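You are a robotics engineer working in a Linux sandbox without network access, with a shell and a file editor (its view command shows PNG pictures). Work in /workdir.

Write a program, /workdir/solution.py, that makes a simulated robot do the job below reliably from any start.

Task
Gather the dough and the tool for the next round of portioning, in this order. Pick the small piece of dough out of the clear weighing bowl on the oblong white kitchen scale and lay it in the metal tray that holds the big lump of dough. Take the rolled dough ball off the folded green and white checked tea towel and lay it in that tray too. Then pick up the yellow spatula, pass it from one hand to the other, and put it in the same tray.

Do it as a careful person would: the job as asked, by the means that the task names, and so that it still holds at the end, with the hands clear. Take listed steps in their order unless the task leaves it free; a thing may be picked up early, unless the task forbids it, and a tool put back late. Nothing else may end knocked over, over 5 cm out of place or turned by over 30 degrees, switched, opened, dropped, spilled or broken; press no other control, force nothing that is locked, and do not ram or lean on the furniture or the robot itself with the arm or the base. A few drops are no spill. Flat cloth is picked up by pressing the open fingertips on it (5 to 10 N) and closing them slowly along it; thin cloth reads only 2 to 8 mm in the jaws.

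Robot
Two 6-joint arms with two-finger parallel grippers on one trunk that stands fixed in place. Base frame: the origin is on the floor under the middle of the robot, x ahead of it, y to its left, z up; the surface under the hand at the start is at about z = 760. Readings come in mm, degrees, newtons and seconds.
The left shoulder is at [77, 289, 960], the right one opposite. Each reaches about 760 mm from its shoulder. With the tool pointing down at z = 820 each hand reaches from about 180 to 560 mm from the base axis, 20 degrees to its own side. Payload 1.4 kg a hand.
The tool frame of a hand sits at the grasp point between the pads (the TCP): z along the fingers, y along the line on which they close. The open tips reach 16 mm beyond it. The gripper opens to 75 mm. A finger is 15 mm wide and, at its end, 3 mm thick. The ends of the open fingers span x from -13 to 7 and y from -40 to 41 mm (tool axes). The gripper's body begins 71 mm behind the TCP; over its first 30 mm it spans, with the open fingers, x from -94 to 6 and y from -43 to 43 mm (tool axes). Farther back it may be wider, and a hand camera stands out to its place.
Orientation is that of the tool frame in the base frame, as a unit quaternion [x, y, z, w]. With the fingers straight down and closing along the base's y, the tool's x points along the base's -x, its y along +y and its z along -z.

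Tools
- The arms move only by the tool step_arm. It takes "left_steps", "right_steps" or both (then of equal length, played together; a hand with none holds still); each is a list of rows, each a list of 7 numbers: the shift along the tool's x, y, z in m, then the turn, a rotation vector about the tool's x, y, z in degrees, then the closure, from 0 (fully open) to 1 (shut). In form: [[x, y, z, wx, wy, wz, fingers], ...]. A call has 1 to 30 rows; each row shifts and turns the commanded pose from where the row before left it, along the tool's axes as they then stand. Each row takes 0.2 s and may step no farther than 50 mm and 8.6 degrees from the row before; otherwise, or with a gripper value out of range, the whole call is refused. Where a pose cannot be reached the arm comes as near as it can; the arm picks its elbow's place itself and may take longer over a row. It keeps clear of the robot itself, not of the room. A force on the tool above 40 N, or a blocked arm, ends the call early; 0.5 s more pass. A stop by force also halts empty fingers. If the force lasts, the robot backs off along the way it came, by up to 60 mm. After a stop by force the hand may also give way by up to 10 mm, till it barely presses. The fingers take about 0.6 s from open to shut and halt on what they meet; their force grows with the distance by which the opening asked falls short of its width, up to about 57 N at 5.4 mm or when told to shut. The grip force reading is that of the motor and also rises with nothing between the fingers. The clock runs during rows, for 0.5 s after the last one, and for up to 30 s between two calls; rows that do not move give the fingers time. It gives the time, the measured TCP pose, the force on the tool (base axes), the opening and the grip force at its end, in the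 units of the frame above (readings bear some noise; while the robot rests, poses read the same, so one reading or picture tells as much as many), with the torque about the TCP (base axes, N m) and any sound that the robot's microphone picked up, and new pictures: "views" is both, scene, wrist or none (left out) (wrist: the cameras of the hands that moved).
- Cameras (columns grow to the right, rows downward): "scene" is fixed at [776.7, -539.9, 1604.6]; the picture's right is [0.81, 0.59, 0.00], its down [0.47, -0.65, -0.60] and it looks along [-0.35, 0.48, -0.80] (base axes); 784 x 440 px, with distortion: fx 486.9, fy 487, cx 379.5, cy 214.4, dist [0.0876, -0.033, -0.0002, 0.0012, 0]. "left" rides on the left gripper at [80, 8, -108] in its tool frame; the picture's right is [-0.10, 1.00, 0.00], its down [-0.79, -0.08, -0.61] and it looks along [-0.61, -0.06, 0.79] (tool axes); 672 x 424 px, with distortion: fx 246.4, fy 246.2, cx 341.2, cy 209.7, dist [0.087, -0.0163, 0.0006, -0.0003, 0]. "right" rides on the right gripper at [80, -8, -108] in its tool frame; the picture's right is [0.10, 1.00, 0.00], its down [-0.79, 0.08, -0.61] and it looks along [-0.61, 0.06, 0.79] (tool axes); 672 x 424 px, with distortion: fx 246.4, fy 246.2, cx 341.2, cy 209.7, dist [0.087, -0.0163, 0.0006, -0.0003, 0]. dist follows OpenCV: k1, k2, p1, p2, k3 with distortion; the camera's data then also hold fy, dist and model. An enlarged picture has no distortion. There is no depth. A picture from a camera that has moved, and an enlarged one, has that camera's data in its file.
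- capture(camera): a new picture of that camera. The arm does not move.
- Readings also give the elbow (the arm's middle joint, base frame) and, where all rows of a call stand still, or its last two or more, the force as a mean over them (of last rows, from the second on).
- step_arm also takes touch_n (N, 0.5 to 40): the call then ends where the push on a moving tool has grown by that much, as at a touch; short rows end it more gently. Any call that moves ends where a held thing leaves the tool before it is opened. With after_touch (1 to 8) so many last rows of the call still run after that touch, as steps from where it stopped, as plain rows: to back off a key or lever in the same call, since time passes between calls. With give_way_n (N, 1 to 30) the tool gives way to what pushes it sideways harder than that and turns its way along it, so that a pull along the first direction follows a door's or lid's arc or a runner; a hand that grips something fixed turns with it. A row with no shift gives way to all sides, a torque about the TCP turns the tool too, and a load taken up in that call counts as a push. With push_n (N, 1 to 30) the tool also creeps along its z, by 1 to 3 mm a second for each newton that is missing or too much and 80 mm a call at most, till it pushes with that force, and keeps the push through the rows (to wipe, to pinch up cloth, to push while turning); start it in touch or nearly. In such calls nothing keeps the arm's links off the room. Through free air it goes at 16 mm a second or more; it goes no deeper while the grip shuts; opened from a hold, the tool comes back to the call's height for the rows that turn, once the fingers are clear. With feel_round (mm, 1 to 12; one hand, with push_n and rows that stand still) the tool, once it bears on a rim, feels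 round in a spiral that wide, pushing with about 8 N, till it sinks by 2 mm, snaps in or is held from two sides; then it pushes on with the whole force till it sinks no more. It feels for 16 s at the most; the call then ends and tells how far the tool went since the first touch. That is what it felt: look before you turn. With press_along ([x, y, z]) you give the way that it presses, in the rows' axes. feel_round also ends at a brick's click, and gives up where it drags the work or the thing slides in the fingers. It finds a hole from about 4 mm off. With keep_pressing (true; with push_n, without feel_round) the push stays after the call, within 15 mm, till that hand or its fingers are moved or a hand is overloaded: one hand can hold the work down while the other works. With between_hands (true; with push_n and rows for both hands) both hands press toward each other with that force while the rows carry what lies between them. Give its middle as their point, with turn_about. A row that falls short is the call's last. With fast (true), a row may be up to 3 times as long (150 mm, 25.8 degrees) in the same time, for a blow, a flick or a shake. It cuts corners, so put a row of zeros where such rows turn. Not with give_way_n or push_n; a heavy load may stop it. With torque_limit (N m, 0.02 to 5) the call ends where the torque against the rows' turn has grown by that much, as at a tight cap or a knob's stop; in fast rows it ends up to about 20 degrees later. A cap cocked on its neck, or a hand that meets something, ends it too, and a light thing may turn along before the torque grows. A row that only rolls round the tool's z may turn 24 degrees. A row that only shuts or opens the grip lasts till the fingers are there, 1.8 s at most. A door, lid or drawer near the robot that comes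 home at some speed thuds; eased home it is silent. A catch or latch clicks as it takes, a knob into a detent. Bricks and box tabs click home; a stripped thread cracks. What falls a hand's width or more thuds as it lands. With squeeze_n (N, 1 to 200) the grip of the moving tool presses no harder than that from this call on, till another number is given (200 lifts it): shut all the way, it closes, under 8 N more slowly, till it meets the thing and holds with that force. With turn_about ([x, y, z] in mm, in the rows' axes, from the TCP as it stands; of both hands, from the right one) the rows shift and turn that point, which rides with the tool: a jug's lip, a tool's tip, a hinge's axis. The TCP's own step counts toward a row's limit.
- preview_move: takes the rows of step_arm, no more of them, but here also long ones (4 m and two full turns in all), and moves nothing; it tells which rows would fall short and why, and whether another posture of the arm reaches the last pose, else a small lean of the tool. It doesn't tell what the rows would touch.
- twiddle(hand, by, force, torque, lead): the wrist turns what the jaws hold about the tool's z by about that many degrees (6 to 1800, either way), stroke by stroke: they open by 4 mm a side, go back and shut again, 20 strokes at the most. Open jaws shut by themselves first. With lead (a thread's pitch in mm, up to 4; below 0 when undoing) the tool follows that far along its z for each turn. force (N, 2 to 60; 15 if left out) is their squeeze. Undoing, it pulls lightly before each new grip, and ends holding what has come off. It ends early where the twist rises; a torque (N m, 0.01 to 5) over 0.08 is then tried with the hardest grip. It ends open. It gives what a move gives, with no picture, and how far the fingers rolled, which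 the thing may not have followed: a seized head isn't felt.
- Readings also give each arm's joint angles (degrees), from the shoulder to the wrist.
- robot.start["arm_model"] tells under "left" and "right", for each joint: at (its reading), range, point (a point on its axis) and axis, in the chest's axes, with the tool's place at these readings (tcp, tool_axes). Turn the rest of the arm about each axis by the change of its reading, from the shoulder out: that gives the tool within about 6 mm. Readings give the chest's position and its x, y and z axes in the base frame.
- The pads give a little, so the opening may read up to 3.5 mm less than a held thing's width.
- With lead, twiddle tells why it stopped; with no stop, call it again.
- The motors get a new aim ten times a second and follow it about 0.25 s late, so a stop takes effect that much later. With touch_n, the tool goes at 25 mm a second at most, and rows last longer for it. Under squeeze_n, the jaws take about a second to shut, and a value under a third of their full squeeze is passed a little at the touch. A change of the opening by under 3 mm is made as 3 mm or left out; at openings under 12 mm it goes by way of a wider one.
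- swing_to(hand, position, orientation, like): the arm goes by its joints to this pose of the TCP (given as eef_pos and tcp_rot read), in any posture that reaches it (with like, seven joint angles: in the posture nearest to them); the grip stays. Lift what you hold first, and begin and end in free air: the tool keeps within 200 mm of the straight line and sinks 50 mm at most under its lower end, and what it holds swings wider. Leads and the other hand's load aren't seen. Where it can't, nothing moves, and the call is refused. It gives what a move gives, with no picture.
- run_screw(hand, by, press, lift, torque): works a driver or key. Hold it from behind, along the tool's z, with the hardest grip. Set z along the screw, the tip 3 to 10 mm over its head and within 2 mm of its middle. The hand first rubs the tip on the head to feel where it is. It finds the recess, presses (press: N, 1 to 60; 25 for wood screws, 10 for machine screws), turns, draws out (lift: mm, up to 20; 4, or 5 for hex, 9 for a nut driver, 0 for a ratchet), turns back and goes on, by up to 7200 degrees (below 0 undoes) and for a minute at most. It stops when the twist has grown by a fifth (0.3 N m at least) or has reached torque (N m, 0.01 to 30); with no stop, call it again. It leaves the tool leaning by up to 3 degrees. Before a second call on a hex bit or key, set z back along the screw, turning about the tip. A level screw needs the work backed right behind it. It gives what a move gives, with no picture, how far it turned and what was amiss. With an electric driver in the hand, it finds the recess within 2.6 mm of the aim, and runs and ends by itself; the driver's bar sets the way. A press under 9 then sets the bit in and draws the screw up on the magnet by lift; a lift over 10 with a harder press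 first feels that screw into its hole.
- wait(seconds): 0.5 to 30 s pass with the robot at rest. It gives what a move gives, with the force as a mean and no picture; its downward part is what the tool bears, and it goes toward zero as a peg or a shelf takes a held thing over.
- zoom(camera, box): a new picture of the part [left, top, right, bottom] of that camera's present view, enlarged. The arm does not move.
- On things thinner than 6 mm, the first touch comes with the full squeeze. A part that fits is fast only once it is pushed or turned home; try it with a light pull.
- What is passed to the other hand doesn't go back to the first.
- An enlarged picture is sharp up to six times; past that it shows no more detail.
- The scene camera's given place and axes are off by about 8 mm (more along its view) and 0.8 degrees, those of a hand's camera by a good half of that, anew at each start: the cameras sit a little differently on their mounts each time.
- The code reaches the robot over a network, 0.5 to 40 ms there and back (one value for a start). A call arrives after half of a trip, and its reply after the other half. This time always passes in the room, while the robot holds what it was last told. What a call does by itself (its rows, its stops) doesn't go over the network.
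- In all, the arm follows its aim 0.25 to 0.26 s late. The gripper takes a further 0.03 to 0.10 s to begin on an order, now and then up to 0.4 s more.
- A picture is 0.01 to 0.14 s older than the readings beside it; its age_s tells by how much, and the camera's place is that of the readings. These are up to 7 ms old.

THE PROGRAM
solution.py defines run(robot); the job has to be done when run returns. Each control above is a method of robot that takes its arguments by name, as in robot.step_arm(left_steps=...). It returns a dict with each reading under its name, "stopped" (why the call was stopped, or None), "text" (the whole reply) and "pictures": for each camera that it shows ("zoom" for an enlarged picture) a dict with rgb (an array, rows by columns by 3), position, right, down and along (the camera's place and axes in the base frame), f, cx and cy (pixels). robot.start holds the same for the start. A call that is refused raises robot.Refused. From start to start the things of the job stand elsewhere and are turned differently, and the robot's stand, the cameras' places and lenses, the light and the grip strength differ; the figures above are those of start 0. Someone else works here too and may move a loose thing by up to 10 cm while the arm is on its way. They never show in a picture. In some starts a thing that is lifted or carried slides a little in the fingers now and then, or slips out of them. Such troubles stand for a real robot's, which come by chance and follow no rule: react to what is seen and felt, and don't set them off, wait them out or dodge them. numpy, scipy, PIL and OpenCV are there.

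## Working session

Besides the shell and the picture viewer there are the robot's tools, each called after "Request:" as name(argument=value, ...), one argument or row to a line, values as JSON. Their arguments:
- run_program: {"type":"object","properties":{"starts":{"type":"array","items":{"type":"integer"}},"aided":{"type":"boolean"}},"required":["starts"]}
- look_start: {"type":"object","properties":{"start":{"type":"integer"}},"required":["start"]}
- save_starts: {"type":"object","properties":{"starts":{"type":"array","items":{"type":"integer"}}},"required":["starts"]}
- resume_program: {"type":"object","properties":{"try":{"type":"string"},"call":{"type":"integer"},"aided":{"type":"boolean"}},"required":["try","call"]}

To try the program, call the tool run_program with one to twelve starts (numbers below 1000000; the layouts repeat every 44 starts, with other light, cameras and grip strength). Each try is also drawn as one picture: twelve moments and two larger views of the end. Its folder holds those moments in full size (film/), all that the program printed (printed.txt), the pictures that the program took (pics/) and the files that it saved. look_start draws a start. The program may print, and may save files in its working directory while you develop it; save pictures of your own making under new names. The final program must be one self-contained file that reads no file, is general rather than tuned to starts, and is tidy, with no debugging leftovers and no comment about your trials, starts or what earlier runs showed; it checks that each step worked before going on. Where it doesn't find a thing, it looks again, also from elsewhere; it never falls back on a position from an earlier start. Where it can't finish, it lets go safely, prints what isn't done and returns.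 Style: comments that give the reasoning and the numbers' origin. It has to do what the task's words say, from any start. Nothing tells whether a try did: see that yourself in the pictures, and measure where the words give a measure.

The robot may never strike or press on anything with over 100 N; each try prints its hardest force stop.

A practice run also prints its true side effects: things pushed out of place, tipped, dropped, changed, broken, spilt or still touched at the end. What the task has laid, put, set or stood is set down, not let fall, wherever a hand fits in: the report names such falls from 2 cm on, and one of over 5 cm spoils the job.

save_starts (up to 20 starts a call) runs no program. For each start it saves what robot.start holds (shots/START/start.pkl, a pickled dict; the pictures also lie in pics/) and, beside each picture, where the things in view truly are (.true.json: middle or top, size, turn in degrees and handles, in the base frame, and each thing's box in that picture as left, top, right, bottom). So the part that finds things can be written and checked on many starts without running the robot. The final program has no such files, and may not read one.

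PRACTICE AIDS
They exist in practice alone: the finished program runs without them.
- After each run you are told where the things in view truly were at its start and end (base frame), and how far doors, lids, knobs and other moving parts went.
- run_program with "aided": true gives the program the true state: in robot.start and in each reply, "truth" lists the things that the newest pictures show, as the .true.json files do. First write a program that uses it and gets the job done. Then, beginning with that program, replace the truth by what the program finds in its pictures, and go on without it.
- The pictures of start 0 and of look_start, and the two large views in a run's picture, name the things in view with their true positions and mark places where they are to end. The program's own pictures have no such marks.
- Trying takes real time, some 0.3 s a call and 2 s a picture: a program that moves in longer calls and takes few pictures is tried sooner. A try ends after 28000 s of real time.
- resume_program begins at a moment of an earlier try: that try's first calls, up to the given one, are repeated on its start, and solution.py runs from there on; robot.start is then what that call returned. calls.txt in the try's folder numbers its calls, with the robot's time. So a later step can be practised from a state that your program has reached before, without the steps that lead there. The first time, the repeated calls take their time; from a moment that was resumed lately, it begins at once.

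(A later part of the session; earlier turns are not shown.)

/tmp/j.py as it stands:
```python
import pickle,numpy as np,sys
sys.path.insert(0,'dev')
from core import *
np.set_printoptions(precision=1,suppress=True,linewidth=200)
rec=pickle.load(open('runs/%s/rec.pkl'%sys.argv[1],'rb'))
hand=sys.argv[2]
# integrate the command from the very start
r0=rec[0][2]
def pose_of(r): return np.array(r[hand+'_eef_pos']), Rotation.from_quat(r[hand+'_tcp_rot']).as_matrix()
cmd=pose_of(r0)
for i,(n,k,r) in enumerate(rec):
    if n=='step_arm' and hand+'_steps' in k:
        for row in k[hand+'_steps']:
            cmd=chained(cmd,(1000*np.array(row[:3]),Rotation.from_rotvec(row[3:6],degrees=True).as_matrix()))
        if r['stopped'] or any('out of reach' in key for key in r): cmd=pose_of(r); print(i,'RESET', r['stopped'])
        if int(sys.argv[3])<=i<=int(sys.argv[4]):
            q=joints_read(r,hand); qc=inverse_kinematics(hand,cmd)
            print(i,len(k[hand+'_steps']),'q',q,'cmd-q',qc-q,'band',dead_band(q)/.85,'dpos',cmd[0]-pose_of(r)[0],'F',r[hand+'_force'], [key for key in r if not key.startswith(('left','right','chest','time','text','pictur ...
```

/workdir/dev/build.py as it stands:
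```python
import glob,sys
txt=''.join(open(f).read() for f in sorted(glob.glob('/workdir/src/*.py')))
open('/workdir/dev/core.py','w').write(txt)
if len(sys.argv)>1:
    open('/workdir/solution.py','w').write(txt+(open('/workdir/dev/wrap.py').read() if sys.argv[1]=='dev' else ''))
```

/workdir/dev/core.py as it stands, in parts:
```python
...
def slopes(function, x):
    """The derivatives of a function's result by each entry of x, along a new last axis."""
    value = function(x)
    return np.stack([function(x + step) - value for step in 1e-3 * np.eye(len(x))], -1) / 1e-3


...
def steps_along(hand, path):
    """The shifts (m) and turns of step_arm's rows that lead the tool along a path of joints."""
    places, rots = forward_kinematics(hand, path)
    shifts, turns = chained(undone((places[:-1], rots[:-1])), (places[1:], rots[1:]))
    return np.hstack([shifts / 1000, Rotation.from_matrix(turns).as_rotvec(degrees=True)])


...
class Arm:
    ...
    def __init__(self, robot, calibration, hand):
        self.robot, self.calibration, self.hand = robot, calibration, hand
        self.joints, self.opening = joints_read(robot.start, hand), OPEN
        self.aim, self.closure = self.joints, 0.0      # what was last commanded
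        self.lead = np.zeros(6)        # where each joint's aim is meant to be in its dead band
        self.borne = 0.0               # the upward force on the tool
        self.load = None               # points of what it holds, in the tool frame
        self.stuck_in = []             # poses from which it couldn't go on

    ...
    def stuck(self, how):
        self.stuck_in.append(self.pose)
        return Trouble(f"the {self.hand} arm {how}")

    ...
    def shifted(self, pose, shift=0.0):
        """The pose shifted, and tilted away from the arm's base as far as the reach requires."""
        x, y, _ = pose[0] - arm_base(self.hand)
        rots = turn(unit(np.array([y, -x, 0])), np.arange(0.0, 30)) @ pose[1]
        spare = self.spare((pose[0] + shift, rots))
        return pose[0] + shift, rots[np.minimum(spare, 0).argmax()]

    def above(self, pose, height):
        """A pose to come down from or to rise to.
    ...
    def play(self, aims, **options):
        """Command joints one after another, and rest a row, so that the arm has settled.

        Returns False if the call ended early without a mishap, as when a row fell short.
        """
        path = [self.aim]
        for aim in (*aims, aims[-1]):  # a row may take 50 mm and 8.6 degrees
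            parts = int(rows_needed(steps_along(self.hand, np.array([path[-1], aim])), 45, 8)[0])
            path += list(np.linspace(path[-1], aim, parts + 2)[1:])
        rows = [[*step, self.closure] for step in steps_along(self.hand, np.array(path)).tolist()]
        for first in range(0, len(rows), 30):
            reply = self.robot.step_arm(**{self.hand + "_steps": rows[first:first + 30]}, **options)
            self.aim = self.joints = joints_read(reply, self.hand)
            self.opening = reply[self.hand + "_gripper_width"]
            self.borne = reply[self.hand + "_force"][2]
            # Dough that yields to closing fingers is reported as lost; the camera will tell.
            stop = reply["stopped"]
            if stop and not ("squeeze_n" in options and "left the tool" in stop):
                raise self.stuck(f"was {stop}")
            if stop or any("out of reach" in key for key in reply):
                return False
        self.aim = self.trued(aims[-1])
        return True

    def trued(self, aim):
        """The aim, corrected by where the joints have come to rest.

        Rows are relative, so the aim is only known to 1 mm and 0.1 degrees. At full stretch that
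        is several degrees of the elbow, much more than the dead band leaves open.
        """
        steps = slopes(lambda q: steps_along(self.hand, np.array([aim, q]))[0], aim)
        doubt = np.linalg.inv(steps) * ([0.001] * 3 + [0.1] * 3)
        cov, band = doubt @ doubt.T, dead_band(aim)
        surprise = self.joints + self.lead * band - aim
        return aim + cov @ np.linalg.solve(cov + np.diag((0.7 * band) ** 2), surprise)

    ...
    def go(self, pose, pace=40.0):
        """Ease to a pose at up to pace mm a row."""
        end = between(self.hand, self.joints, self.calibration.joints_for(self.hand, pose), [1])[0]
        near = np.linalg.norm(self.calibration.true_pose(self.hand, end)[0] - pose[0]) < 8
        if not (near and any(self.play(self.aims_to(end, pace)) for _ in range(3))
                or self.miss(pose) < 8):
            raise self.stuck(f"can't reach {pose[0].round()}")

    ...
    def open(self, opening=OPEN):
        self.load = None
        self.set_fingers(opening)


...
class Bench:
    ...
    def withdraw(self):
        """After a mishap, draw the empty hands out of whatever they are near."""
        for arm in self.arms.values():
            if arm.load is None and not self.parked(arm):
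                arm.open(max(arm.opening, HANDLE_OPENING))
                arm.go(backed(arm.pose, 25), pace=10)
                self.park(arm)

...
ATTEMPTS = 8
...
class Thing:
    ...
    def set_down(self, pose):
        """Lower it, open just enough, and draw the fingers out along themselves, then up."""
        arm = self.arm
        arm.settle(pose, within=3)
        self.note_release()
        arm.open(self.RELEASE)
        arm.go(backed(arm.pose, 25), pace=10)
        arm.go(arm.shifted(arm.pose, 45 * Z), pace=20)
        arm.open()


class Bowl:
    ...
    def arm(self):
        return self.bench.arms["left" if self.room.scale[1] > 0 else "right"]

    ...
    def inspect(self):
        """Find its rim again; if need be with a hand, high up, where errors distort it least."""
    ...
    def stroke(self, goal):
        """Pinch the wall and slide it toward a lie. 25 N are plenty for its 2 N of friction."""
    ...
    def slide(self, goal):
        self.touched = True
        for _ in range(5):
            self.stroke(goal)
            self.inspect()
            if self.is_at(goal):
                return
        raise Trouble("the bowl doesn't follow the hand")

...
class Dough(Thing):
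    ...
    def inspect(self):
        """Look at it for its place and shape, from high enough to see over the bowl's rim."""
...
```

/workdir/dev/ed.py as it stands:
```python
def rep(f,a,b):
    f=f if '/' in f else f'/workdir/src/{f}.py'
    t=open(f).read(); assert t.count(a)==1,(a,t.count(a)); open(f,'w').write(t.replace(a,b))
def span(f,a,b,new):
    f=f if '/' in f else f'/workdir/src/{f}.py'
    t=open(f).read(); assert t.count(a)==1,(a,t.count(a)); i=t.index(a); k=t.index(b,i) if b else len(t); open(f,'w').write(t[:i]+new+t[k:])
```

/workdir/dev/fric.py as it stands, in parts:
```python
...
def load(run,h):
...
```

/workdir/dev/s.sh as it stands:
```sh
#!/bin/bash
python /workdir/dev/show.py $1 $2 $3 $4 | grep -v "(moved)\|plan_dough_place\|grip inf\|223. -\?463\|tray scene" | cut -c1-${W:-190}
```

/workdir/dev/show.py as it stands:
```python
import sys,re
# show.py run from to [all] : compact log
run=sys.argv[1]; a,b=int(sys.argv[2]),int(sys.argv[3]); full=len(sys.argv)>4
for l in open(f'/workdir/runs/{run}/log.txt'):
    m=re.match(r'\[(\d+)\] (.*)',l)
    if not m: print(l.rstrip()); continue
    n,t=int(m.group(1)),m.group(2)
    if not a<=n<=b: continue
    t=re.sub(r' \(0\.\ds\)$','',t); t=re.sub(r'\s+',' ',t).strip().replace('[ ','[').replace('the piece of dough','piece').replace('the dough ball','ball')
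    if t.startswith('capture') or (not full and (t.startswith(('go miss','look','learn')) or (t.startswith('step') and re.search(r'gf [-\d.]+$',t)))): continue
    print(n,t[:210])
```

```bash
cd /workdir; python /tmp/j.py 058_start302 right 27 48; dev/s.sh 058_start302 28 48
```

```text
28 14 q [-6.5 57.1 34.4 65.9 20.7 42.9] cmd-q [ 0.2 -0.   1.1 -0.8  0.1  0.5] band [0.2 1.  0.6 0.3 0.3 0.3] dpos [-0.2  2.6 -4.1] F [-3.1, -0.2, -0.4] []
29 4 q [-6.5 57.  34.9 65.5 20.7 43.3] cmd-q [ 0.2  0.1  0.6 -0.4  0.1  0.1] band [0.2 1.  0.6 0.3 0.3 0.3] dpos [-0.6  2.5 -3.4] F [-2.1, 0.2, 0.3] []
32 10 q [-6.6 61.5 36.1 60.  20.8 43.7] cmd-q [-0.   0.3  0.1 -0.3  0.2  0.1] band [0.2 1.  0.6 0.3 0.3 0.3] dpos [ 0.7  0.5 -2.9] F [-3.7, 0.6, 0.3] []
35 9 q [-6.5 67.9 31.6 57.9 20.8 43.6] cmd-q [ 0.2 -0.2  1.7 -1.1  0.2 -0.4] band [0.2 1.1 0.6 0.3 0.3 0.3] dpos [-1.9  2.9 -6.1] F [1.0, -0.9, 1.4] []
38 10 q [-6.7 72.1 29.3 55.8 20.8 43.6] cmd-q [ 0.   0.5  0.5 -0.4  0.3 -0.3] band [0.2 1.1 0.6 0.3 0.3 0.3] dpos [-1.6  1.4 -7. ] F [-1.5, -0.9, 1.0] []
39 4 q [-6.5 75.6 24.4 59.  20.9 43.4] cmd-q [ 0.2 -2.3  3.8 -2.2  0.3 -0.2] band [0.2 1.1 0.6 0.3 0.3 0.3] dpos [0.5 2.6 4.3] F [5.5, -0.4, 1.3] []
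40 6 q [-6.8 70.7 30.7 55.2 21.2 43.7] cmd-q [ 0.2 -0.4  1.  -0.3  0.   0. ] band [0.2 1.1 0.6 0.3 0.3 0.3] dpos [-1.7  1.3 -0.9] F [-7.3, 0.3, -1.0] []
41 4 q [-6.7 70.6 31.  55.1 21.2 43.7] cmd-q [ 0.1 -0.3  0.7 -0.2  0.   0. ] band [0.2 1.1 0.6 0.3 0.3 0.3] dpos [-0.6  0.6 -0.1] F [-0.5, -0.2, -0.1] []
42 4 q [-6.7 70.3 32.  54.6 21.2 43.7] cmd-q [ 0.1  0.  -0.3  0.3  0.   0. ] band [0.2 1.1 0.6 0.3 0.3 0.3] dpos [0.4 0.5 1.9] F [-4.1, 0.3, -0.1] []
43 4 q [-6.7 71.2 30.  55.8 21.2 43.7] cmd-q [ 0.1 -0.9  1.7 -0.9  0.   0. ] band [0.2 1.1 0.6 0.3 0.3 0.3] dpos [-0.8  0.8  0.2] F [0.4, -0.2, 0.1] []
28 travel right [610.5 -338.6 933.8] tilt 33 q [-7. 57. 35. 66. 21. 43.] miss [2.4 0.8 -1.5]
31 spot piece right True mark 48 used True [650.2 -337.7 813.3] err [7.2 -1.7 1.3] size 15.0 slim 1.56
34 spot piece right True mark 48 used True [651.5 -338.1 813. ] err [8.5 -2.1 1. ] size 14.4 slim 1.53
37 spot piece right True mark 48 used True [651.8 -339.1 812.9] err [8.8 -3.1 0.9] size 13.7 slim 1.46
40 settle right miss [0.5 -2.1 8.6] rot [-0. -1. -0.]
```

```bash
cd /workdir; grep -n "out of reach\|plan_pass\|withdraw\|deliver" runs/058_start313/log.txt | cut -c1-420; grep -l "out of reach" runs/04[5-9]*/log.txt runs/05*/log.txt | while read f; do echo $f; grep "out of reach" $f | head -2 | cut -c1-330; done
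```

```text
48:[23] plan_pass right give [ 1.8 -0.  13.3] take [41.8 -0.  -8.3] meet [500.   0. 930.] (1.1s)
49:[23] plan_pass right give [ 1.8 -0.  13.3] take [41.8 -0.  -8.3] meet [500.   0. 930.] (0.8s)
231:[106] plan_pass right give [ 1.8 -0.  13.3] take [41.8 -0.  -8.3] meet [500.   0. 930.] (1.3s)
232:[106] deliver the piece of dough done (20.5s)
275:[129] withdraw  (0.0s)
306:[145] plan_pass right give [ 1.8 -0.  13.3] take [41.8 -0.  -8.3] meet [500.   0. 930.] (1.2s)
307:[145] deliver the dough ball done (5.8s)
314:[147] plan_pass right give [ 1.8 -0.  13.3] take [41.8 -0.  -8.3] meet [500.   0. 930.] (1.5s)
333:[159]    step r 14 rows -> [257.2 184.3 782.3] F [-4.3 -6.9  3. ] w 36.0 gf 0.4  right hand out of reach, approached as far as the arm can: row 10 (row 10: the arm would meet the robot's body; short by 3.0 mm and 0.0 degrees)
334:[160]    step r 7 rows -> [257.2 184.3 782.3] F [-3.9 -7.7  2.3] w 36.0 gf 0.6  right hand out of reach, approached as far as the arm can: row 1 (row 1: the arm would meet the robot's body; short by 6.0 mm and 1.0 degrees)
335:[161]    step r 7 rows -> [257.2 184.3 782.3] F [-3.9 -7.4  2.3] w 36.0 gf 0.9  right hand out of reach, approached as far as the arm can: row 1 (row 1: the arm would meet the robot's body; short by 7.0 mm and 1.0 degrees)
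344:[166] withdraw  (0.1s)
348:[167] plan_pass right give [-3.2 -0.  13.5] take [43.  -0.  -7.5] meet [450. -60. 930.] (1.3s)
380:[186] plan_pass right give [-2.3  0.8 17.6] take [42.2 -0.  -8. ] meet [450.   0. 895.] (0.6s)
454:[226] deliver the spatula done (13.1s)
455:[226] withdraw  (0.0s)
534:[262] withdraw  (0.0s)
runs/047_start93/log.txt
[159]    step r 14 rows -> [256.6 186.7 782.7] F [-2.8 -4.   3. ] w 36.0 gf 0.5  right hand out of reach, approached as far as the arm can: row 10 (row 10: the arm would meet the robot's body; short by 3.0 mm and 0.0 degrees)
[160]    step r 7 rows -> [256.6 186.7 782.6] F [-1.3 -4.5  1.7] w 36.0 gf 0.1  right hand out of reach, approached as far as the arm can: row 1 (row 1: the arm would meet the robot's body; short by 6.0 mm and 0.0 degrees)
runs/055_start290/log.txt
[154]    step l 13 rows -> [224.6  26.7 784.2] F [-0.3  0.2  1.6] w 36.0 gf 0.0  left hand out of reach, approached as far as the arm can: row 9 (row 9: the arm would meet the robot's body; short by 3.0 mm and 0.0 degrees)
runs/055_start295/log.txt
[130]    step l 13 rows -> [214.8  39.2 787.7] F [0.5 0.9 5.3] w 35.9 gf 0.2  left hand out of reach, approached as far as the arm can: row 9 (row 9: the arm would meet the robot's body; short by 3.0 mm and 0.0 degrees)
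[131]    step l 6 rows -> [214.8  39.2 787.7] F [0.6 1.2 4.5] w 35.9 gf 0.0  left hand out of reach, approached as far as the arm can: row 1 (row 1: the arm would meet the robot's body; short by 4.0 mm and 0.0 degrees)
runs/058_start288/log.txt
[107]    step r 4 rows -> [539.7 -68.6 863.1] F [-1.8 -0.9 -0.6] w 74.9 gf 0.0  right hand out of reach, approached as far as the arm can: row 1 (row 1: the arm can't take that pose from this posture; short by 0.0 mm and 7.0 degrees)
runs/058_start313/log.txt
[159]    step r 14 rows -> [257.2 184.3 782.3] F [-4.3 -6.9  3. ] w 36.0 gf 0.4  right hand out of reach, approached as far as the arm can: row 10 (row 10: the arm would meet the robot's body; short by 3.0 mm and 0.0 degrees)
[160]    step r 7 rows -> [257.2 184.3 782.3] F [-3.9 -7.7  2.3] w 36.0 gf 0.6  right hand out of reach, approached as far as the arm can: row 1 (row 1: the arm would meet the robot's body; short by 6.0 mm and 1.0 degrees)
```

```bash
cd /workdir; python /tmp/j.py 058_start288 right 98 112; sed -n '/^\[99\]/,/^\[112\]/p' runs/058_start288/log.txt | cut -c1-200; python /tmp/j.py 058_start313 right 152 162;  sed -n '/^\[150\]/,/^\[159\]/p' runs/058_start313/log.txt | grep travel| cut -c1-200
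```

```text
98 15 q [25.4 58.9 47.4 67.5  2.1 -0.7] cmd-q [ 0.1  0.6 -0.2  0.1 -0.2  0.1] band [0.2 1.  0.6 0.2 0.3 0.3] dpos [-0.4  0.  -3.6] F [-8.5, -4.2, 0.0] []
99 6 q [25.2 61.4 45.8 66.4  1.7 -0.1] cmd-q [-0.1  0.5  0.  -0.3 -0.4  0.1] band [0.2 1.  0.6 0.2 0.3 0.3] dpos [ 1.  -1.9 -4.5] F [-7.9, -3.9, -0.3] []
103 14 q [25.5 67.3 43.4 62.8  1.8 -0.4] cmd-q [ 0.   1.1 -1.   0.3 -0.  -0.2] band [0.2 1.  0.5 0.2 0.3 0.3] dpos [ 0.3  0.4 -4.7] F [-7.6, -4.4, 1.0] []
104 4 q [25.5 68.4 41.4 63.6  1.8 -0.4] cmd-q [ 0.  -0.   1.  -0.5 -0.  -0.2] band [0.2 1.  0.6 0.2 0.3 0.3] dpos [-2.4 -1.  -4.8] F [-7.6, -4.5, 0.0] []
105 8 q [25.3 66.1 37.8 68.   1.7 -0.3] cmd-q [-0.1 -0.5  0.6  0.   0.1  0.2] band [0.2 1.  0.6 0.2 0.3 0.3] dpos [-1.1 -1.2  1.1] F [2.6, 0.7, 0.3] []
106 8 q [25.3 64.7 29.8 69.8  1.6 -0.2] cmd-q [-0.2  0.8 -0.4  6.7  0.   0.1] band [0.2 1.  0.6 0.3 0.3 0.3] dpos [-25.  -13.3  -5.4] F [-13.9, -6.1, -2.9] []
107 RESET None
107 4 q [25.2 65.6 29.8 69.   1.6 -0.3] cmd-q [ 0.   0.1 -0.2  0.1  0.   0. ] band [0.2 1.  0.6 0.3 0.3 0.3] dpos [0. 0. 0.] F [-1.8, -0.9, -0.6] []
110 29 q [-55.9  -1.7  96.6  79.9   1.5  10.9] cmd-q [ 5.9  0.5 -0.2 -0.5 -0.5 -6.1] band [0.2 0.5 0.5 0.2 0.3 0.3] dpos [24.2 14.4 -0.9] F [2.4, -1.9, 1.7] []
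[99]    step r 6 rows -> [498.1 -88.2 827.7] F [-7.9 -3.9 -0.3] w 22.2 gf 0.2 
[99] go       miss [ 1.5 -1.   0.7] (0.0s)
[99] travel right [496.6 -93.9 825. ] tilt 0 q [25. 61. 46. 66.  2. -0.] miss [ 1.5 -1.   0.7] (0.1s)
[100]    capture scene
[100] look ('scene', 42, 33) (0.5s)
[100] fit tray scene reach 4 -> [610. -80.   4.] 0.63  (0.1s)
[100] fit tray scene reach 110 -> [610. -80.   4.] 0.63  (0.6s)
[102]    capture right
[102] follow_grip True [-2.1  0.   7.9] err [2.4 6.2 0.8] (0.1s)
[102] plan_dough_place 2.3 right [507.3 -88.9 784.9] tilt 0 q [25. 68. 42. 63.  2. -0.] held [-2.1  0.   7.9] (0.1s)
[103]    step r 14 rows -> [506.4 -80.8 787.6] F [-7.6 -4.4  1. ] w 22.2 gf 0.1 
[103] go       miss [-0.5  1.   0.8] (0.0s)
[103] settle right miss [-0.5  1.   0.8] rot [ 0.2 -0.2  0.1] (0.0s)
[104]    step r 4 rows -> [509.1 -79.4 787.7] F [-7.6 -4.5  0. ] w 46.0 gf 0.1 
[105]    step r 8 rows -> [513.1 -79.8 822.5] F [2.6 0.7 0.3] w 46.0 gf 0.1 
[105] go       miss [4.4 0.3 9.6] (0.0s)
[106]    step r 8 rows -> [537.3 -69.3 870.1] F [-13.9  -6.1  -2.9] w 46.0 gf 0.1 
[106] go       miss [23.8 11.5 -0.7] (0.0s)
[107]    step r 4 rows -> [539.7 -68.6 863.1] F [-1.8 -0.9 -0.6] w 74.9 gf 0.0  right hand out of reach, approached as far as the arm can: row 1 (row 1: the arm can't take that pose from this posture;
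[109]    capture right
[109] look ('right', 10, 0) (0.1s)
[110]    step r 29 rows -> [ 191.  -500.8 1019.1] F [ 2.4 -1.9  1.7] w 74.9 gf 0.1 
[110] go       miss [-24.4 -12.    0.9] (0.0s)
[110] travel right [ 223. -463. 1020.] tilt 0 q [-50.  -1.  96.  79.   1.   5.] miss [-24.4 -12.    0.9] (0.0s)
[112]    capture left
153 11 q [ 66.6  63.3  39.   76.6  -9.4 -79.7] cmd-q [ 0.1  1.5 -1.7  0.4 -0.2  0.6] band [0.2 1.  0.5 0.2 0.3 0.3] dpos [ 0.6  1.8 -5. ] F [-2.1, -6.4, -0.3] []
156 10 q [ 66.4  70.1  34.1  74.4  -9.4 -79.4] cmd-q [-0.1  0.4  0.3 -0.6 -0.5  0.5] band [0.2 1.  0.5 0.2 0.3 0.3] dpos [ 2.1 -0.6 -4.3] F [-3.2, -5.6, 0.1] []
159 RESET None
159 14 q [ 66.2  73.   33.   72.6  -9.5 -79.5] cmd-q [-0.  -0.1  0.2 -0.2 -0.   0.1] band [0.2 1.  0.5 0.2 0.3 0.3] dpos [0. 0. 0.] F [-4.3, -6.9, 3.0] []
160 RESET None
160 7 q [ 66.1  73.   33.   72.6  -9.5 -79.5] cmd-q [ 0.1 -0.1  0.2 -0.2 -0.   0.1] band [0.2 1.  0.5 0.2 0.3 0.3] dpos [0. 0. 0.] F [-3.9, -7.7, 2.3] []
161 RESET None
161 7 q [ 66.1  73.   33.   72.6  -9.5 -79.5] cmd-q [ 0.1 -0.1  0.2 -0.2 -0.   0.1] band [0.2 1.  0.5 0.2 0.3 0.3] dpos [0. 0. 0.] F [-3.9, -7.4, 2.3] []
162 4 q [ 66.1  73.   33.   72.6  -9.5 -79.5] cmd-q [ 0.1 -0.1  0.2 -0.2 -0.   0.1] band [0.2 1.  0.5 0.2 0.3 0.3] dpos [0. 0. 0.] F [-3.8, -6.1, 2.2] []
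```

```bash
cd /workdir; cat > /tmp/gm.py <<'E'
import numpy as np,glob,re,sys,pickle
np.set_printoptions(precision=1,suppress=True,linewidth=200)
tot=0
for d in sorted(sum([glob.glob('runs/%s*'%a) for a in sys.argv[1:]],[])):
    try: log=open(d+'/log.txt').read().splitlines(); rec=pickle.load(open(d+'/rec.pkl','rb'))
    except: continue
    for i,l in enumerate(log):
        m=re.match(r'\[(\d+)\] go +miss \[(.*?)\]',l)
        if not m: continue
        tot+=1
        v=np.array(m.group(2).split(),float); c=int(m.group(1))
        if np.linalg.norm(v)>11:
            n,k,r=rec[c]; h='left' if 'left_steps' in k else 'right'
            nxt=next((rr for nn,kk,rr in rec[c+1:c+3] if nn=='wait'),None)
            print(d[5:],c,h,v,'rows',len(k[h+'_steps']),'elbow',r[h+'_joint angles'][3],'F',r[h+'_force'], 'then', None if nxt is None else np.array(nxt[h+'_eef_pos'])-r[h+'_eef_pos'])
print(tot)
E
python /tmp/gm.py 049 054 055 058; grep -n "rest()" src/*.py; sed -n 1,60p src/e_eyes.py
```

```text
049_start272 17 left [ -1.1   3.6 -10.5] rows 13 elbow 42.8 F [-0.8, 3.5, -2.4] then [ 0.  -0.1  0.1]
054_start279 162 right [ 3.1  2.2 10.8] rows 8 elbow 26.9 F [9.6, 3.8, -0.2] then None
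054_start280 166 right [-41.7   0.    9.3] rows 25 elbow 132.7 F [-4.5, -1.5, 11.6] then None
054_start280 167 right [ -0.6   1.6 -28.6] rows 14 elbow 134.1 F [3.2, -0.8, -1.5] then None
054_start284 17 left [ -3.    0.9 -10.9] rows 15 elbow 43.5 F [1.6, -1.6, 0.7] then [0. 0. 0.]
055_start288 63 right [14.5 -0.8 45.4] rows 8 elbow 28.9 F [0.2, 0.8, 1.2] then [-19.9  33.1 -13.1]
055_start288 67 right [ 8.  -0.9 11.8] rows 24 elbow 61.4 F [4.8, 0.3, 0.7] then [-0.1  0.1  0. ]
055_start288 71 right [12.   1.3 10.5] rows 16 elbow 59.8 F [-1.1, -1.8, 1.1] then None
055_start288 73 right [ 8.3  2.1 11.9] rows 5 elbow 60.5 F [3.7, 0.5, 0.4] then [-0.1  0.  -0.2]
055_start288 76 right [ 4.9 -0.7 13.3] rows 7 elbow 57.6 F [-1.2, 0.1, -2.4] then None
055_start288 77 right [ 7.6  1.3 13.5] rows 12 elbow 53.4 F [1.6, 0.2, 1.5] then [-0.2  0.1 -0.2]
055_start288 81 right [ 5.4  0.6 14.3] rows 17 elbow 53.1 F [-7.0, -2.1, 0.2] then None
055_start288 82 right [ 6.6  1.  14.8] rows 7 elbow 52.2 F [-4.3, -0.8, 0.3] then None
055_start288 85 right [ 6.3  0.9 13.5] rows 8 elbow 49.7 F [0.5, 0.7, -1.5] then None
055_start288 86 right [ 1.9  0.9 11.2] rows 8 elbow 40.5 F [-11.2, -2.9, -2.8] then [1.9 1.  1.2]
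055_start289 73 left [ 0.5  0.9 11.7] rows 10 elbow 32.0 F [4.1, -1.0, 1.4] then None
055_start289 209 left [ 0.1 -0.2 11.1] rows 14 elbow 98.3 F [0.2, -1.3, 6.9] then None
055_start296 175 left [-32.7  21.    7.6] rows 26 elbow 134.7 F [-4.0, 3.2, 13.6] then None
055_start296 176 left [ -1.1  -3.7 -27.2] rows 13 elbow 135.5 F [0.3, -0.3, -2.4] then None
055_start298 181 right [  2.3   0.8 -12.6] rows 8 elbow 123.6 F [0.2, 0.3, -1.2] then None
055_start299 25 right [ -2.3   0.6 -13.6] rows 21 elbow 34.8 F [-4.8, 0.1, -3.6] then [0.  0.1 0.1]
055_start299 43 right [ -3.7   1.  -14.7] rows 20 elbow 33.2 F [2.3, -0.9, -0.5] then [ 4.5 -0.9 12.7]
055_start299 50 right [ -1.9   0.7 -11.3] rows 9 elbow 43.1 F [5.3, -3.0, 0.5] then [-0.1  0.   0. ]
055_start299 97 right [ -5.   -0.4 -14. ] rows 9 elbow 30.5 F [9.1, -1.3, 0.7] then [0. 0. 0.]
058_start288 106 right [23.8 11.5 -0.7] rows 8 elbow 29.8 F [-13.9, -6.1, -2.9] then [ 2.4  0.7 -7. ]
058_start288 110 right [-24.4 -12.    0.9] rows 29 elbow 96.6 F [2.4, -1.9, 1.7] then [ 0.   0.  -0.1]
058_start313 163 right [  1.8  -0.5 -11. ] rows 8 elbow 29.7 F [-0.2, -0.2, -2.0] then None
058_start324 210 right [  1.1  -0.3 -12.6] rows 8 elbow 121.1 F [0.1, 1.1, -2.2] then None
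058_start325 223 right [ -4.3   2.6 -17.4] rows 14 elbow 42.9 F [5.6, -3.4, -0.7] then None
058_start325 224 right [ 2.6 -0.3 10.9] rows 8 elbow 39.2 F [-5.4, 2.1, -1.3] then None
058_start325 225 right [ -3.5  -0.5 -12.4] rows 6 elbow 42.4 F [3.8, -1.8, -0.1] then None
058_start342 23 left [ 2.3 -2.1 11.7] rows 10 elbow 30.5 F [-2.6, 5.1, -2.9] then [0.  0.  0.2]
058_start342 143 right [ 2.6 -2.  12.4] rows 8 elbow 30.4 F [-0.4, 0.4, -0.1] then [-0.2  0.4  1.6]
058_start342 177 right [-17.9 -20.    5.4] rows 26 elbow 136.5 F [-2.3, -3.6, 10.9] then None
058_start342 178 right [ -1.9   1.6 -17.5] rows 13 elbow 136.0 F [0.0, -0.7, -2.3] then None
3510
src/e_eyes.py:44:            self.arms[camera].rest()

# ---------------------------------------------------------------- looking

# The beam that carries the arms overhangs the table.
BEAM_FRONT, BEAM_END, BEAM_TOP = 157.0, 433.0, 853.0
BEAM = block((-76, BEAM_FRONT), (-BEAM_END, BEAM_END), (787, BEAM_TOP), step=25)


def off_beam(points):
    """How far points are from the beam or the space under it; below 0, how deep they are in."""
    beyond = np.stack([points[..., 0] - BEAM_FRONT, abs(points[..., 1]) - BEAM_END,
                       points[..., 2] - BEAM_TOP], -1)
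    return np.linalg.norm(beyond.clip(0), axis=-1) + beyond.max(-1).clip(None, 0)


def behind_beam(cameras, points):
    """Whether the beam hides, or all but hides, each point from each of some places above."""
    away = cameras[:, None] - points
    return off_beam(points + away * (BEAM_TOP - points[:, 2:]) / away[..., 2:]) < 6


def on_towel(spot):
    """Whether green checks show on a ring round a bit of dough."""
    rings = spot.at(TOWEL + DOUGH_MIDDLE) + np.vstack([25 * CIRCLE, 30 * CIRCLE, 35 * CIRCLE])
    return spot.view.sample(spot.view.green, rings).mean() > 0.1


def in_company(spot):
    """Whether a bit of dough is one of several, as are the balls in their tray."""
    place = spot.at(TRAY_FLOOR + DOUGH_MIDDLE)
    return sum(s.kind == "dough" and s.miss(place) < 90 for s in spot.view.spots) >= 3


class Eyes:
    """Takes the pictures and keeps the calibration up to date with them."""

    def __init__(self, robot, calibration, arms):
        self.robot, self.calibration, self.arms = robot, calibration, arms
        self.white = {name: white_of(p["rgb"]) for name, p in robot.start["pictures"].items()}

    def take(self, camera, picture=None, veil=None):
        """A new view (or one of a picture just taken), not yet used for the calibration."""
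        if picture is None and camera in self.arms:
            self.arms[camera].rest()
        picture = picture or self.robot.capture(camera=camera)["pictures"][camera]
        joints = self.arms[camera].joints if camera in self.arms else None
        view = View(camera, joints, picture, self.white[camera])
        view.pose = self.calibration.camera(view)
        for hand, arm in self.arms.items():
            if camera in (hand, "scene"):
                for part in hand_parts(arm.opening):
                    view.cover(view.hidden, placed(arm.pose, part))
        view.cover(view.hidden, BEAM)
        if veil is not None:
            view.unveil(veil)
        view.spots = dough_blobs(view) + towel_checks(view)
        return view

    def look(self, camera, veil=None):
        view = self.take(camera, veil=veil)
```

```bash
cd /workdir; sed -n '/^\[163\]/,/^\[172\]/p' runs/054_start280/log.txt | cut -c1-200; echo; sed -n '/^\[172\]/,/^\[180\]/p' runs/055_start296/log.txt | cut -c1-200; echo;  sed -n '/^\[174\]/,/^\[182\]/p' runs/058_start342/log.txt | cut -c1-200; python /tmp/j.py 058_start342 right 172 181
```

```text
48 RESET stopped in row 4 (right hand): the held thing left the tool; the commanded pose is now the measured one
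173 9 q [ 11.   -2.8 151.3  28.8  -1.   33.6] cmd-q [-0.3 -0.   0.8 -0.7 -0.3  0.4] band [0.2 0.4 0.5 0.2 0.3 0.3] dpos [-2.1 -2.5 -2.1] F [-0.5, 0.0, 1.7] []
176 11 q [ 11.2   3.5 154.   20.   -0.8  34.2] cmd-q [-0.3  1.7  1.3 -3.   0.1  0.5] band [0.2 0.4 0.5 0.2 0.3 0.3] dpos [-2.6 -1.2 -8.2] F [-2.7, -0.5, 13.3] []
177 26 q [ 23.   18.3 136.5  27.8  -3.9  22.1] cmd-q [ 0.5  1.4  0.2 -7.3  2.8 -0.5] band [0.2 0.6 0.5 0.2 0.3 0.3] dpos [ 18.9  19.5 -11.2] F [-2.3, -3.6, 10.9] []
178 13 q [ 23.3  12.9 136.   32.6  -3.5  21.9] cmd-q [ 0.  -0.5  0.4 -0.6  0.2 -0.2] band [0.2 0.5 0.5 0.2 0.3 0.3] dpos [0.8 1.  0. ] F [0.0, -0.7, -2.3] []
179 25 q [-47.1   0.2  96.6  80.3  -0.3   3. ] cmd-q [-0.5 -0.   0.  -0.1  0.2 -0.3] band [0.2 0.5 0.5 0.2 0.3 0.3] dpos [-0.8 -1.  -0.2] F [-1.6, 3.1, -1.4] []
180 4 q [-47.1   0.2  96.5  80.3  -0.1   2.7] cmd-q [-0.5 -0.   0.1 -0.1  0.  -0. ] band [0.2 0.5 0.5 0.2 0.3 0.3] dpos [-1.5 -1.4 -0.4] F [-1.2, 1.5, -0.9] []
```

```bash
cd /workdir; W=200 dev/s.sh 054_start280 150 176; echo; grep -h "^\[1\(6[3-9]\|70\)\]" runs/054_start280/log.txt | cut -c1-200;  echo; grep -h "^\[1\(7[2-9]\)\]" runs/055_start296/log.txt | cut -c1-200; echo; grep -h "^\[1\(7[0-9]\)\]" runs/058_start342/log.txt | cut -c1-200
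```

```text
153 withdraw
154 spot scene True [192.6 -222.9 763.1] yaw -89.9 x.z -0.01 y.z -0.00 err [6.6 0.1 0.1] true yaw -89.0
155 travel right [195.9 -254.6 888.9] tilt 10 q [2. -11. 139. 60. 7. -32.] miss [-2.6 -0.8 -0.1]
158 follow_spatula right [190.1 -221.3 762.8] yaw -89.3 x.z -0.01 y.z -0.00 err [4.1 1.7 -0.2] true yaw -89.0 change [1.5 2.5 -0.3] [-0.2 0.2 0.6]
158 spot right True [190.1 -221.3 762.8] yaw -89.3 x.z -0.01 y.z -0.00 err [4.1 1.7 -0.2] true yaw -89.0
161 follow_spatula right None
161 spot right False [190.1 -221.3 762.8] yaw -89.3 x.z -0.01 y.z -0.00 err [4.1 1.7 -0.2] true yaw -89.0
164 follow_spatula right None
164 spot right False [190.1 -221.3 762.8] yaw -89.3 x.z -0.01 y.z -0.00 err [4.1 1.7 -0.2] true yaw -89.0
170 spot scene True [230. -205.3 763.1] yaw -88.2 x.z -0.01 y.z 0.00 err [5. -0.3 0.1] true yaw -88.0
170 plan_pass left give [3.2 -0. 13.5] take [40.5 -0. -8.6] meet [500. 0. 895.] (2.2s)
172 travel left [219.4 -170.7 886.6] tilt 16 q [-70. 54. 47. 68. -4. -18.] miss [1.1 -1.2 -0.2]
175 follow_spatula left [231.1 -204.1 763.2] yaw -88.3 x.z -0.00 y.z -0.00 err [6.1 0.9 0.2] true yaw -88.0 change [1.2 -1.1 0.1] [-0.1 -0.4 -0.1]
175 spot left True [231.1 -204.1 763.2] yaw -88.3 x.z -0.00 y.z -0.00 err [6.1 0.9 0.2] true yaw -88.0

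[164]    capture right
[164] follow_spatula right None (0.0s)
[164] spot right False [ 190.1 -221.3  762.8] yaw -89.3 x.z -0.01 y.z -0.00 err [ 4.1  1.7 -0.2] true yaw -89.0 (0.0s)
[165]    step r 11 rows -> [ 184.6 -252.   782.3] F [ 1.2 -1.5 17.7] w 0.0 gf 15.3 
[165] go       miss [0.2 0.  9.3] (0.0s)
[166]    step r 25 rows -> [ 230.6 -236.2  781.3] F [-4.5 -1.5 11.6] w 0.0 gf 15.3 
[166] go       miss [-41.7   0.    9.3] (0.0s)
[167]    step r 14 rows -> [ 231.  -234.9  792.9] F [ 3.2 -0.8 -1.5] w 0.0 gf 14.8 
[167] go       miss [ -0.6   1.6 -28.6] (0.0s)
[168]    step r 18 rows -> [ 219.  -469.5 1013.9] F [-1.4  2.6 -1.8] w 0.0 gf 14.8 
[168] go       miss [-0.7  0.3 -6. ] (0.0s)
[168] travel right [ 223. -463. 1020.] tilt 0 q [-47.  -0.  95.  83.   1.   2.] miss [-0.7  0.3 -6. ] (0.0s)
[169]    step r 4 rows -> [ 218.3 -470.3 1013.9] F [-1.   1.7 -1.3] w 75.0 gf 0.0 
[170]    capture scene
[170] look ('scene', 28, 16) (0.2s)
[170] spot scene True [ 230.  -205.3  763.1] yaw -88.2 x.z -0.01 y.z 0.00 err [ 5.  -0.3  0.1] true yaw -88.0 (0.1s)
[170] plan_pass left give [ 3.2 -0.  13.5] take [40.5 -0.  -8.6] meet [500.   0. 895.] (2.2s)

[173]    capture left
[173] follow_spatula left None (0.3s)
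[173] spot left False [170.2 247.8 764.1] yaw 60.4 x.z 0.00 y.z 0.00 err [-11.8   0.8   1.1] true yaw 61.0 (0.9s)
[174]    step l 11 rows -> [215.3 313.1 778. ] F [-2.2 -3.2 16.9] w 0.0 gf 0.0 
[174] go       miss [-1.2  0.3  7.2] (0.0s)
[175]    step l 26 rows -> [251.4 275.7 777.8] F [-4.   3.2 13.6] w 0.0 gf 0.0 
[175] go       miss [-32.7  21.    7.6] (0.0s)
[176]    step l 13 rows -> [251.  271.7 791. ] F [ 0.3 -0.3 -2.4] w 0.0 gf 0.1 
[176] go       miss [ -1.1  -3.7 -27.2] (0.0s)
[177]    step l 19 rows -> [ 238.3  465.9 1010. ] F [-1.8 -2.2 -2. ] w 0.0 gf 0.1 
[177] go       miss [ 1.1  0.9 -7.4] (0.0s)
[177] travel left [ 223.  463. 1020.] tilt 0 q [43.  3. 93. 83.  0.  2.] miss [ 1.1  0.9 -7.4] (0.0s)
[178]    step l 4 rows -> [ 238.5  465.5 1010. ] F [0.2 0.7 0.6] w 75.0 gf 0.1 
[179]    capture scene
[179] look ('scene', 44, 34) (0.7s)
[179] spot scene True [205.6 213.8 763.3] yaw 61.5 x.z -0.00 y.z -0.00 err [-9.4 -0.2  0.3] true yaw 61.0 (0.1s)
[179] plan_pass right give [ 1.8  2.8 14.6] take [33.5 -0.  -8.6] meet [400.   0. 930.] (0.8s)

[170]    step r 10 rows -> [ 224.5 -294.2  842.4] F [0.2 0.2 1.7] w 0.0 gf 15.1 
[170] go       miss [-1.6 -0.  -0.8] (0.0s)
[172]    capture right
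[172] follow_spatula right [ 186.4 -228.1  765.6] yaw -60.4 x.z -0.01 y.z -0.01 err [-3.6  2.9  2.6] true yaw -61.0 change [-0.5 -1.3  0.4] [-0.3  0.2 -0.2] (0.2s)
[172] spot right True [ 186.4 -228.1  765.6] yaw -60.4 x.z -0.01 y.z -0.01 err [-3.6  2.9  2.6] true yaw -61.0 (0.2s)
[173]    step r 9 rows -> [ 223.3 -296.   804.8] F [-0.5  0.   1.7] w 0.0 gf 15.9 
[173] go       miss [-2.6 -1.6 -1.6] (0.0s)
[175]    capture right
[175] follow_spatula right None (0.3s)
[175] spot right False [ 186.4 -228.1  765.6] yaw -60.4 x.z -0.01 y.z -0.01 err [-3.6  2.9  2.6] true yaw -61.0 (0.6s)
[176]    step r 11 rows -> [ 221.7 -295.7  778.9] F [-2.7 -0.5 13.3] w 0.0 gf 15.4 
[176] go       miss [-2.8 -0.8  4.9] (0.0s)
[177]    step r 26 rows -> [ 263.7 -243.7  777.6] F [-2.3 -3.6 10.9] w 0.0 gf 16.1 
[177] go       miss [-17.9 -20.    5.4] (0.0s)
[178]    step r 13 rows -> [ 262.9 -241.5  800.7] F [ 0.  -0.7 -2.3] w 0.0 gf 16.0 
[178] go       miss [ -1.9   1.6 -17.5] (0.0s)
[179]    step r 25 rows -> [ 221.  -477.7 1012.5] F [-1.6  3.1 -1.4] w 0.0 gf 15.4 
[179] go       miss [-0.4 -1.  -6.4] (0.0s)
[179] travel right [ 223. -463. 1020.] tilt 0 q [-47.  -0.  95.  81.  -1.   2.] miss [-0.4 -1.  -6.4] (0.0s)
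```

```bash
cd /workdir; cat > /tmp/e.py <<'E'
from ed import *
rep('f_move', """        self.lead = np.zeros(6)        # where each joint's aim is meant to be in its dead band
""", """        self.lead = np.zeros(6)        # where each joint's aim is meant to be in its dead band
        self.cut_short = False         # whether the last call ended before its last row
""")
rep('f_move', """            if stop and not ("squeeze_n" in options and "left the tool" in stop):
                raise self.stuck(f"was {stop}")
            if stop or any("out of reach" in key for key in reply):
                return False
        self.aim = self.trued(aims[-1])
        return True
""", """            if stop or any("out of reach" in key for key in reply):
                self.cut_short = True
                if stop and not ("squeeze_n" in options and "left the tool" in stop):
                    raise self.stuck(f"was {stop}")
                return False
        self.aim, self.cut_short = self.trued(aims[-1]), False
        return True
""")
rep('f_move', """        is several degrees of the elbow, much more than the dead band leaves open.
        \"\"\"
        steps = slopes(lambda q: steps_along(self.hand, np.array([aim, q]))[0], aim)
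        doubt = np.linalg.inv(steps) * ([0.001] * 3 + [0.1] * 3)
""", """        is several degrees of the elbow, much more than the dead band leaves open. A call that is
        cut short may leave the robot's own aim 30 times as far from where the arm stands.
        \"\"\"
        steps = slopes(lambda q: steps_along(self.hand, np.array([aim, q]))[0], aim)
        doubt = np.linalg.inv(steps) * ([0.001] * 3 + [0.1] * 3) * (30 if self.cut_short else 1)
""")
rep('i_job', """        arm.go(arm.shifted(arm.pose, 45 * Z), pace=20)
        arm.open()
""", """        arm.go(arm.above(arm.pose, 45), pace=20)
        arm.open()
""")
rep('i_job', """        for _ in range(5):
            self.stroke(goal)
            self.inspect()
""", """        for _ in range(ATTEMPTS):
            try:
                self.stroke(goal)
            except Trouble as trouble:
                print(f"the bowl: {trouble}")
                self.bench.withdraw()
            self.inspect()
""")
E
cd dev; PYTHONPATH=. python /tmp/e.py; cd ..; awk 'length>100' src/*.py; cat dev/x_resume.py; python dev/build.py dev; grep -n "^\[21[89]\]\|^\[22[01]\]" runs/058_start325/log.txt | cut -c1-100
```

```text
_OLD = _pk.load(open("/workdir/runs/%s/rec.pkl" % RES[0], "rb"))
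class _Hybrid:
    def __init__(s, robot): s._r, s.start, s.Refused, s.n = robot, _OLD[0][2], robot.Refused, 0
    def __getattr__(s, name):
        def call(**k):
            s.n += 1
            if s.n > RES[1]: return getattr(s._r, name)(**k)
            assert _OLD[s.n][0] == name, (s.n, name, _OLD[s.n][0])
            return _OLD[s.n][2]
        return call
_run2 = run
def run(robot): _run2(_Hybrid(robot))
426:[218]    step r 7 rows -> [ 209.5 -481.4 1019.1] F [ 1.9 -1.8  1.2] w 74.6 gf 0.0 
427:[218] go       miss [-1.4  0.8 -1.4] (0.0s)
428:[218] travel right [ 223. -463. 1020.] tilt 0 q [-47.   0.  95.  82.  -4.   4.] miss [-1.4  0.8 
429:[219]    capture scene
430:[219] look ('scene', 52, 43) (0.8s)
431:[219] spot scene True [614.4 -60.7 763.2] yaw 94.1 x.z 0.00 y.z -0.00 err [-0.6 11.3 -2.8] true 
432:[219] deliver the spatula done (8.3s)
433:[219] withdraw  (0.0s)
434:[220]    capture scene
435:[220] look ('scene', 52, 43) (1.3s)
436:[220] fit bowl scene reach 100 -> [ 693.4 -360.7  111. ] 0.64 [('weighing bowl', [694.0, -373.0,
437:[220] plan_stroke right [ 661.2 -473.7  860.6] tilt 41 q [-23.  64.  41.  35.  18. -21.] from [ 
438:[221]    step r 23 rows -> [ 645.2 -504.2  900.3] F [-10.7   4.7  -1.3] w 74.6 gf 0.1 
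439:[221] go       miss [-1.2  0.4 -4.2] (0.0s)
440:[221] travel right [ 649.9 -492.7  899.8] tilt 41 q [-25.  64.  32.  45.  19. -19.] miss [-1.2  
```

```bash
cd /workdir; python dev/build.py dev; echo 'RES=("058_start325",225)' >> solution.py; cat dev/x_resume.py >> solution.py
```

```text
(no output)
```

Request:
resume_program(
  try="058_start325",
  call=225,
  aided=true,
)

```text
start 325: the program ran to its end; ended at 546 s after 27 calls; force stops 0; side effects: none; picture: runs/059_start325/film.png
truly, at the start (base frame, mm): dough piece middle [743.0, -336.0, 812.0]; work tray top [708.0, -81.0, 763.0], turned -86.0 degrees; dough ball middle [480.0, -230.0, 786.0]; spatula middle [303.0, -41.0, 763.0], turned -6.0 degrees; work tray middle [708.0, -81.0, 774.0], turned -86.0 degrees; folded tea towel middle [455.0, -205.0, 768.0], turned -90.0 degrees; dough ball middle [614.0, 147.0, 773.0]; scale zero button middle [632.0, -329.0, 787.0], slid to -0.0 (shut 0.0, open 2.0)
truly, at the end (base frame, mm): dough piece middle [693.0, -173.0, 771.0]; work tray top [708.0, -81.0, 763.0], turned -86.0 degrees; dough ball middle [666.0, -75.0, 775.0]; spatula middle [615.0, -72.0, 766.0], turned 93.0 degrees; work tray middle [708.0, -81.0, 774.0], turned -86.0 degrees; folded tea towel middle [455.0, -205.0, 768.0], turned -90.0 degrees
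truly, parts that move: scale zero button slides from 0 (shut) to 2 (open) mm: -0 at the start, -0 to -0 on the way, -0 at the end; scale power button slides from 0 (shut) to 2 (open) mm: -0 at the start, -0 to -0 on the way, -0 at the end; round scale tare button slides from 0 (shut) to 2 (open) mm: -0 at the start, -0 to -0 on the way, -0 at the end; round scale power button slides from 0 (shut) to 2 (open) mm: -0 at the start, -0 to -0 on the way, -0 at the end
the dough ball: it isn't in the right hand any more
the bowl: the right arm is held up 13 mm short
```

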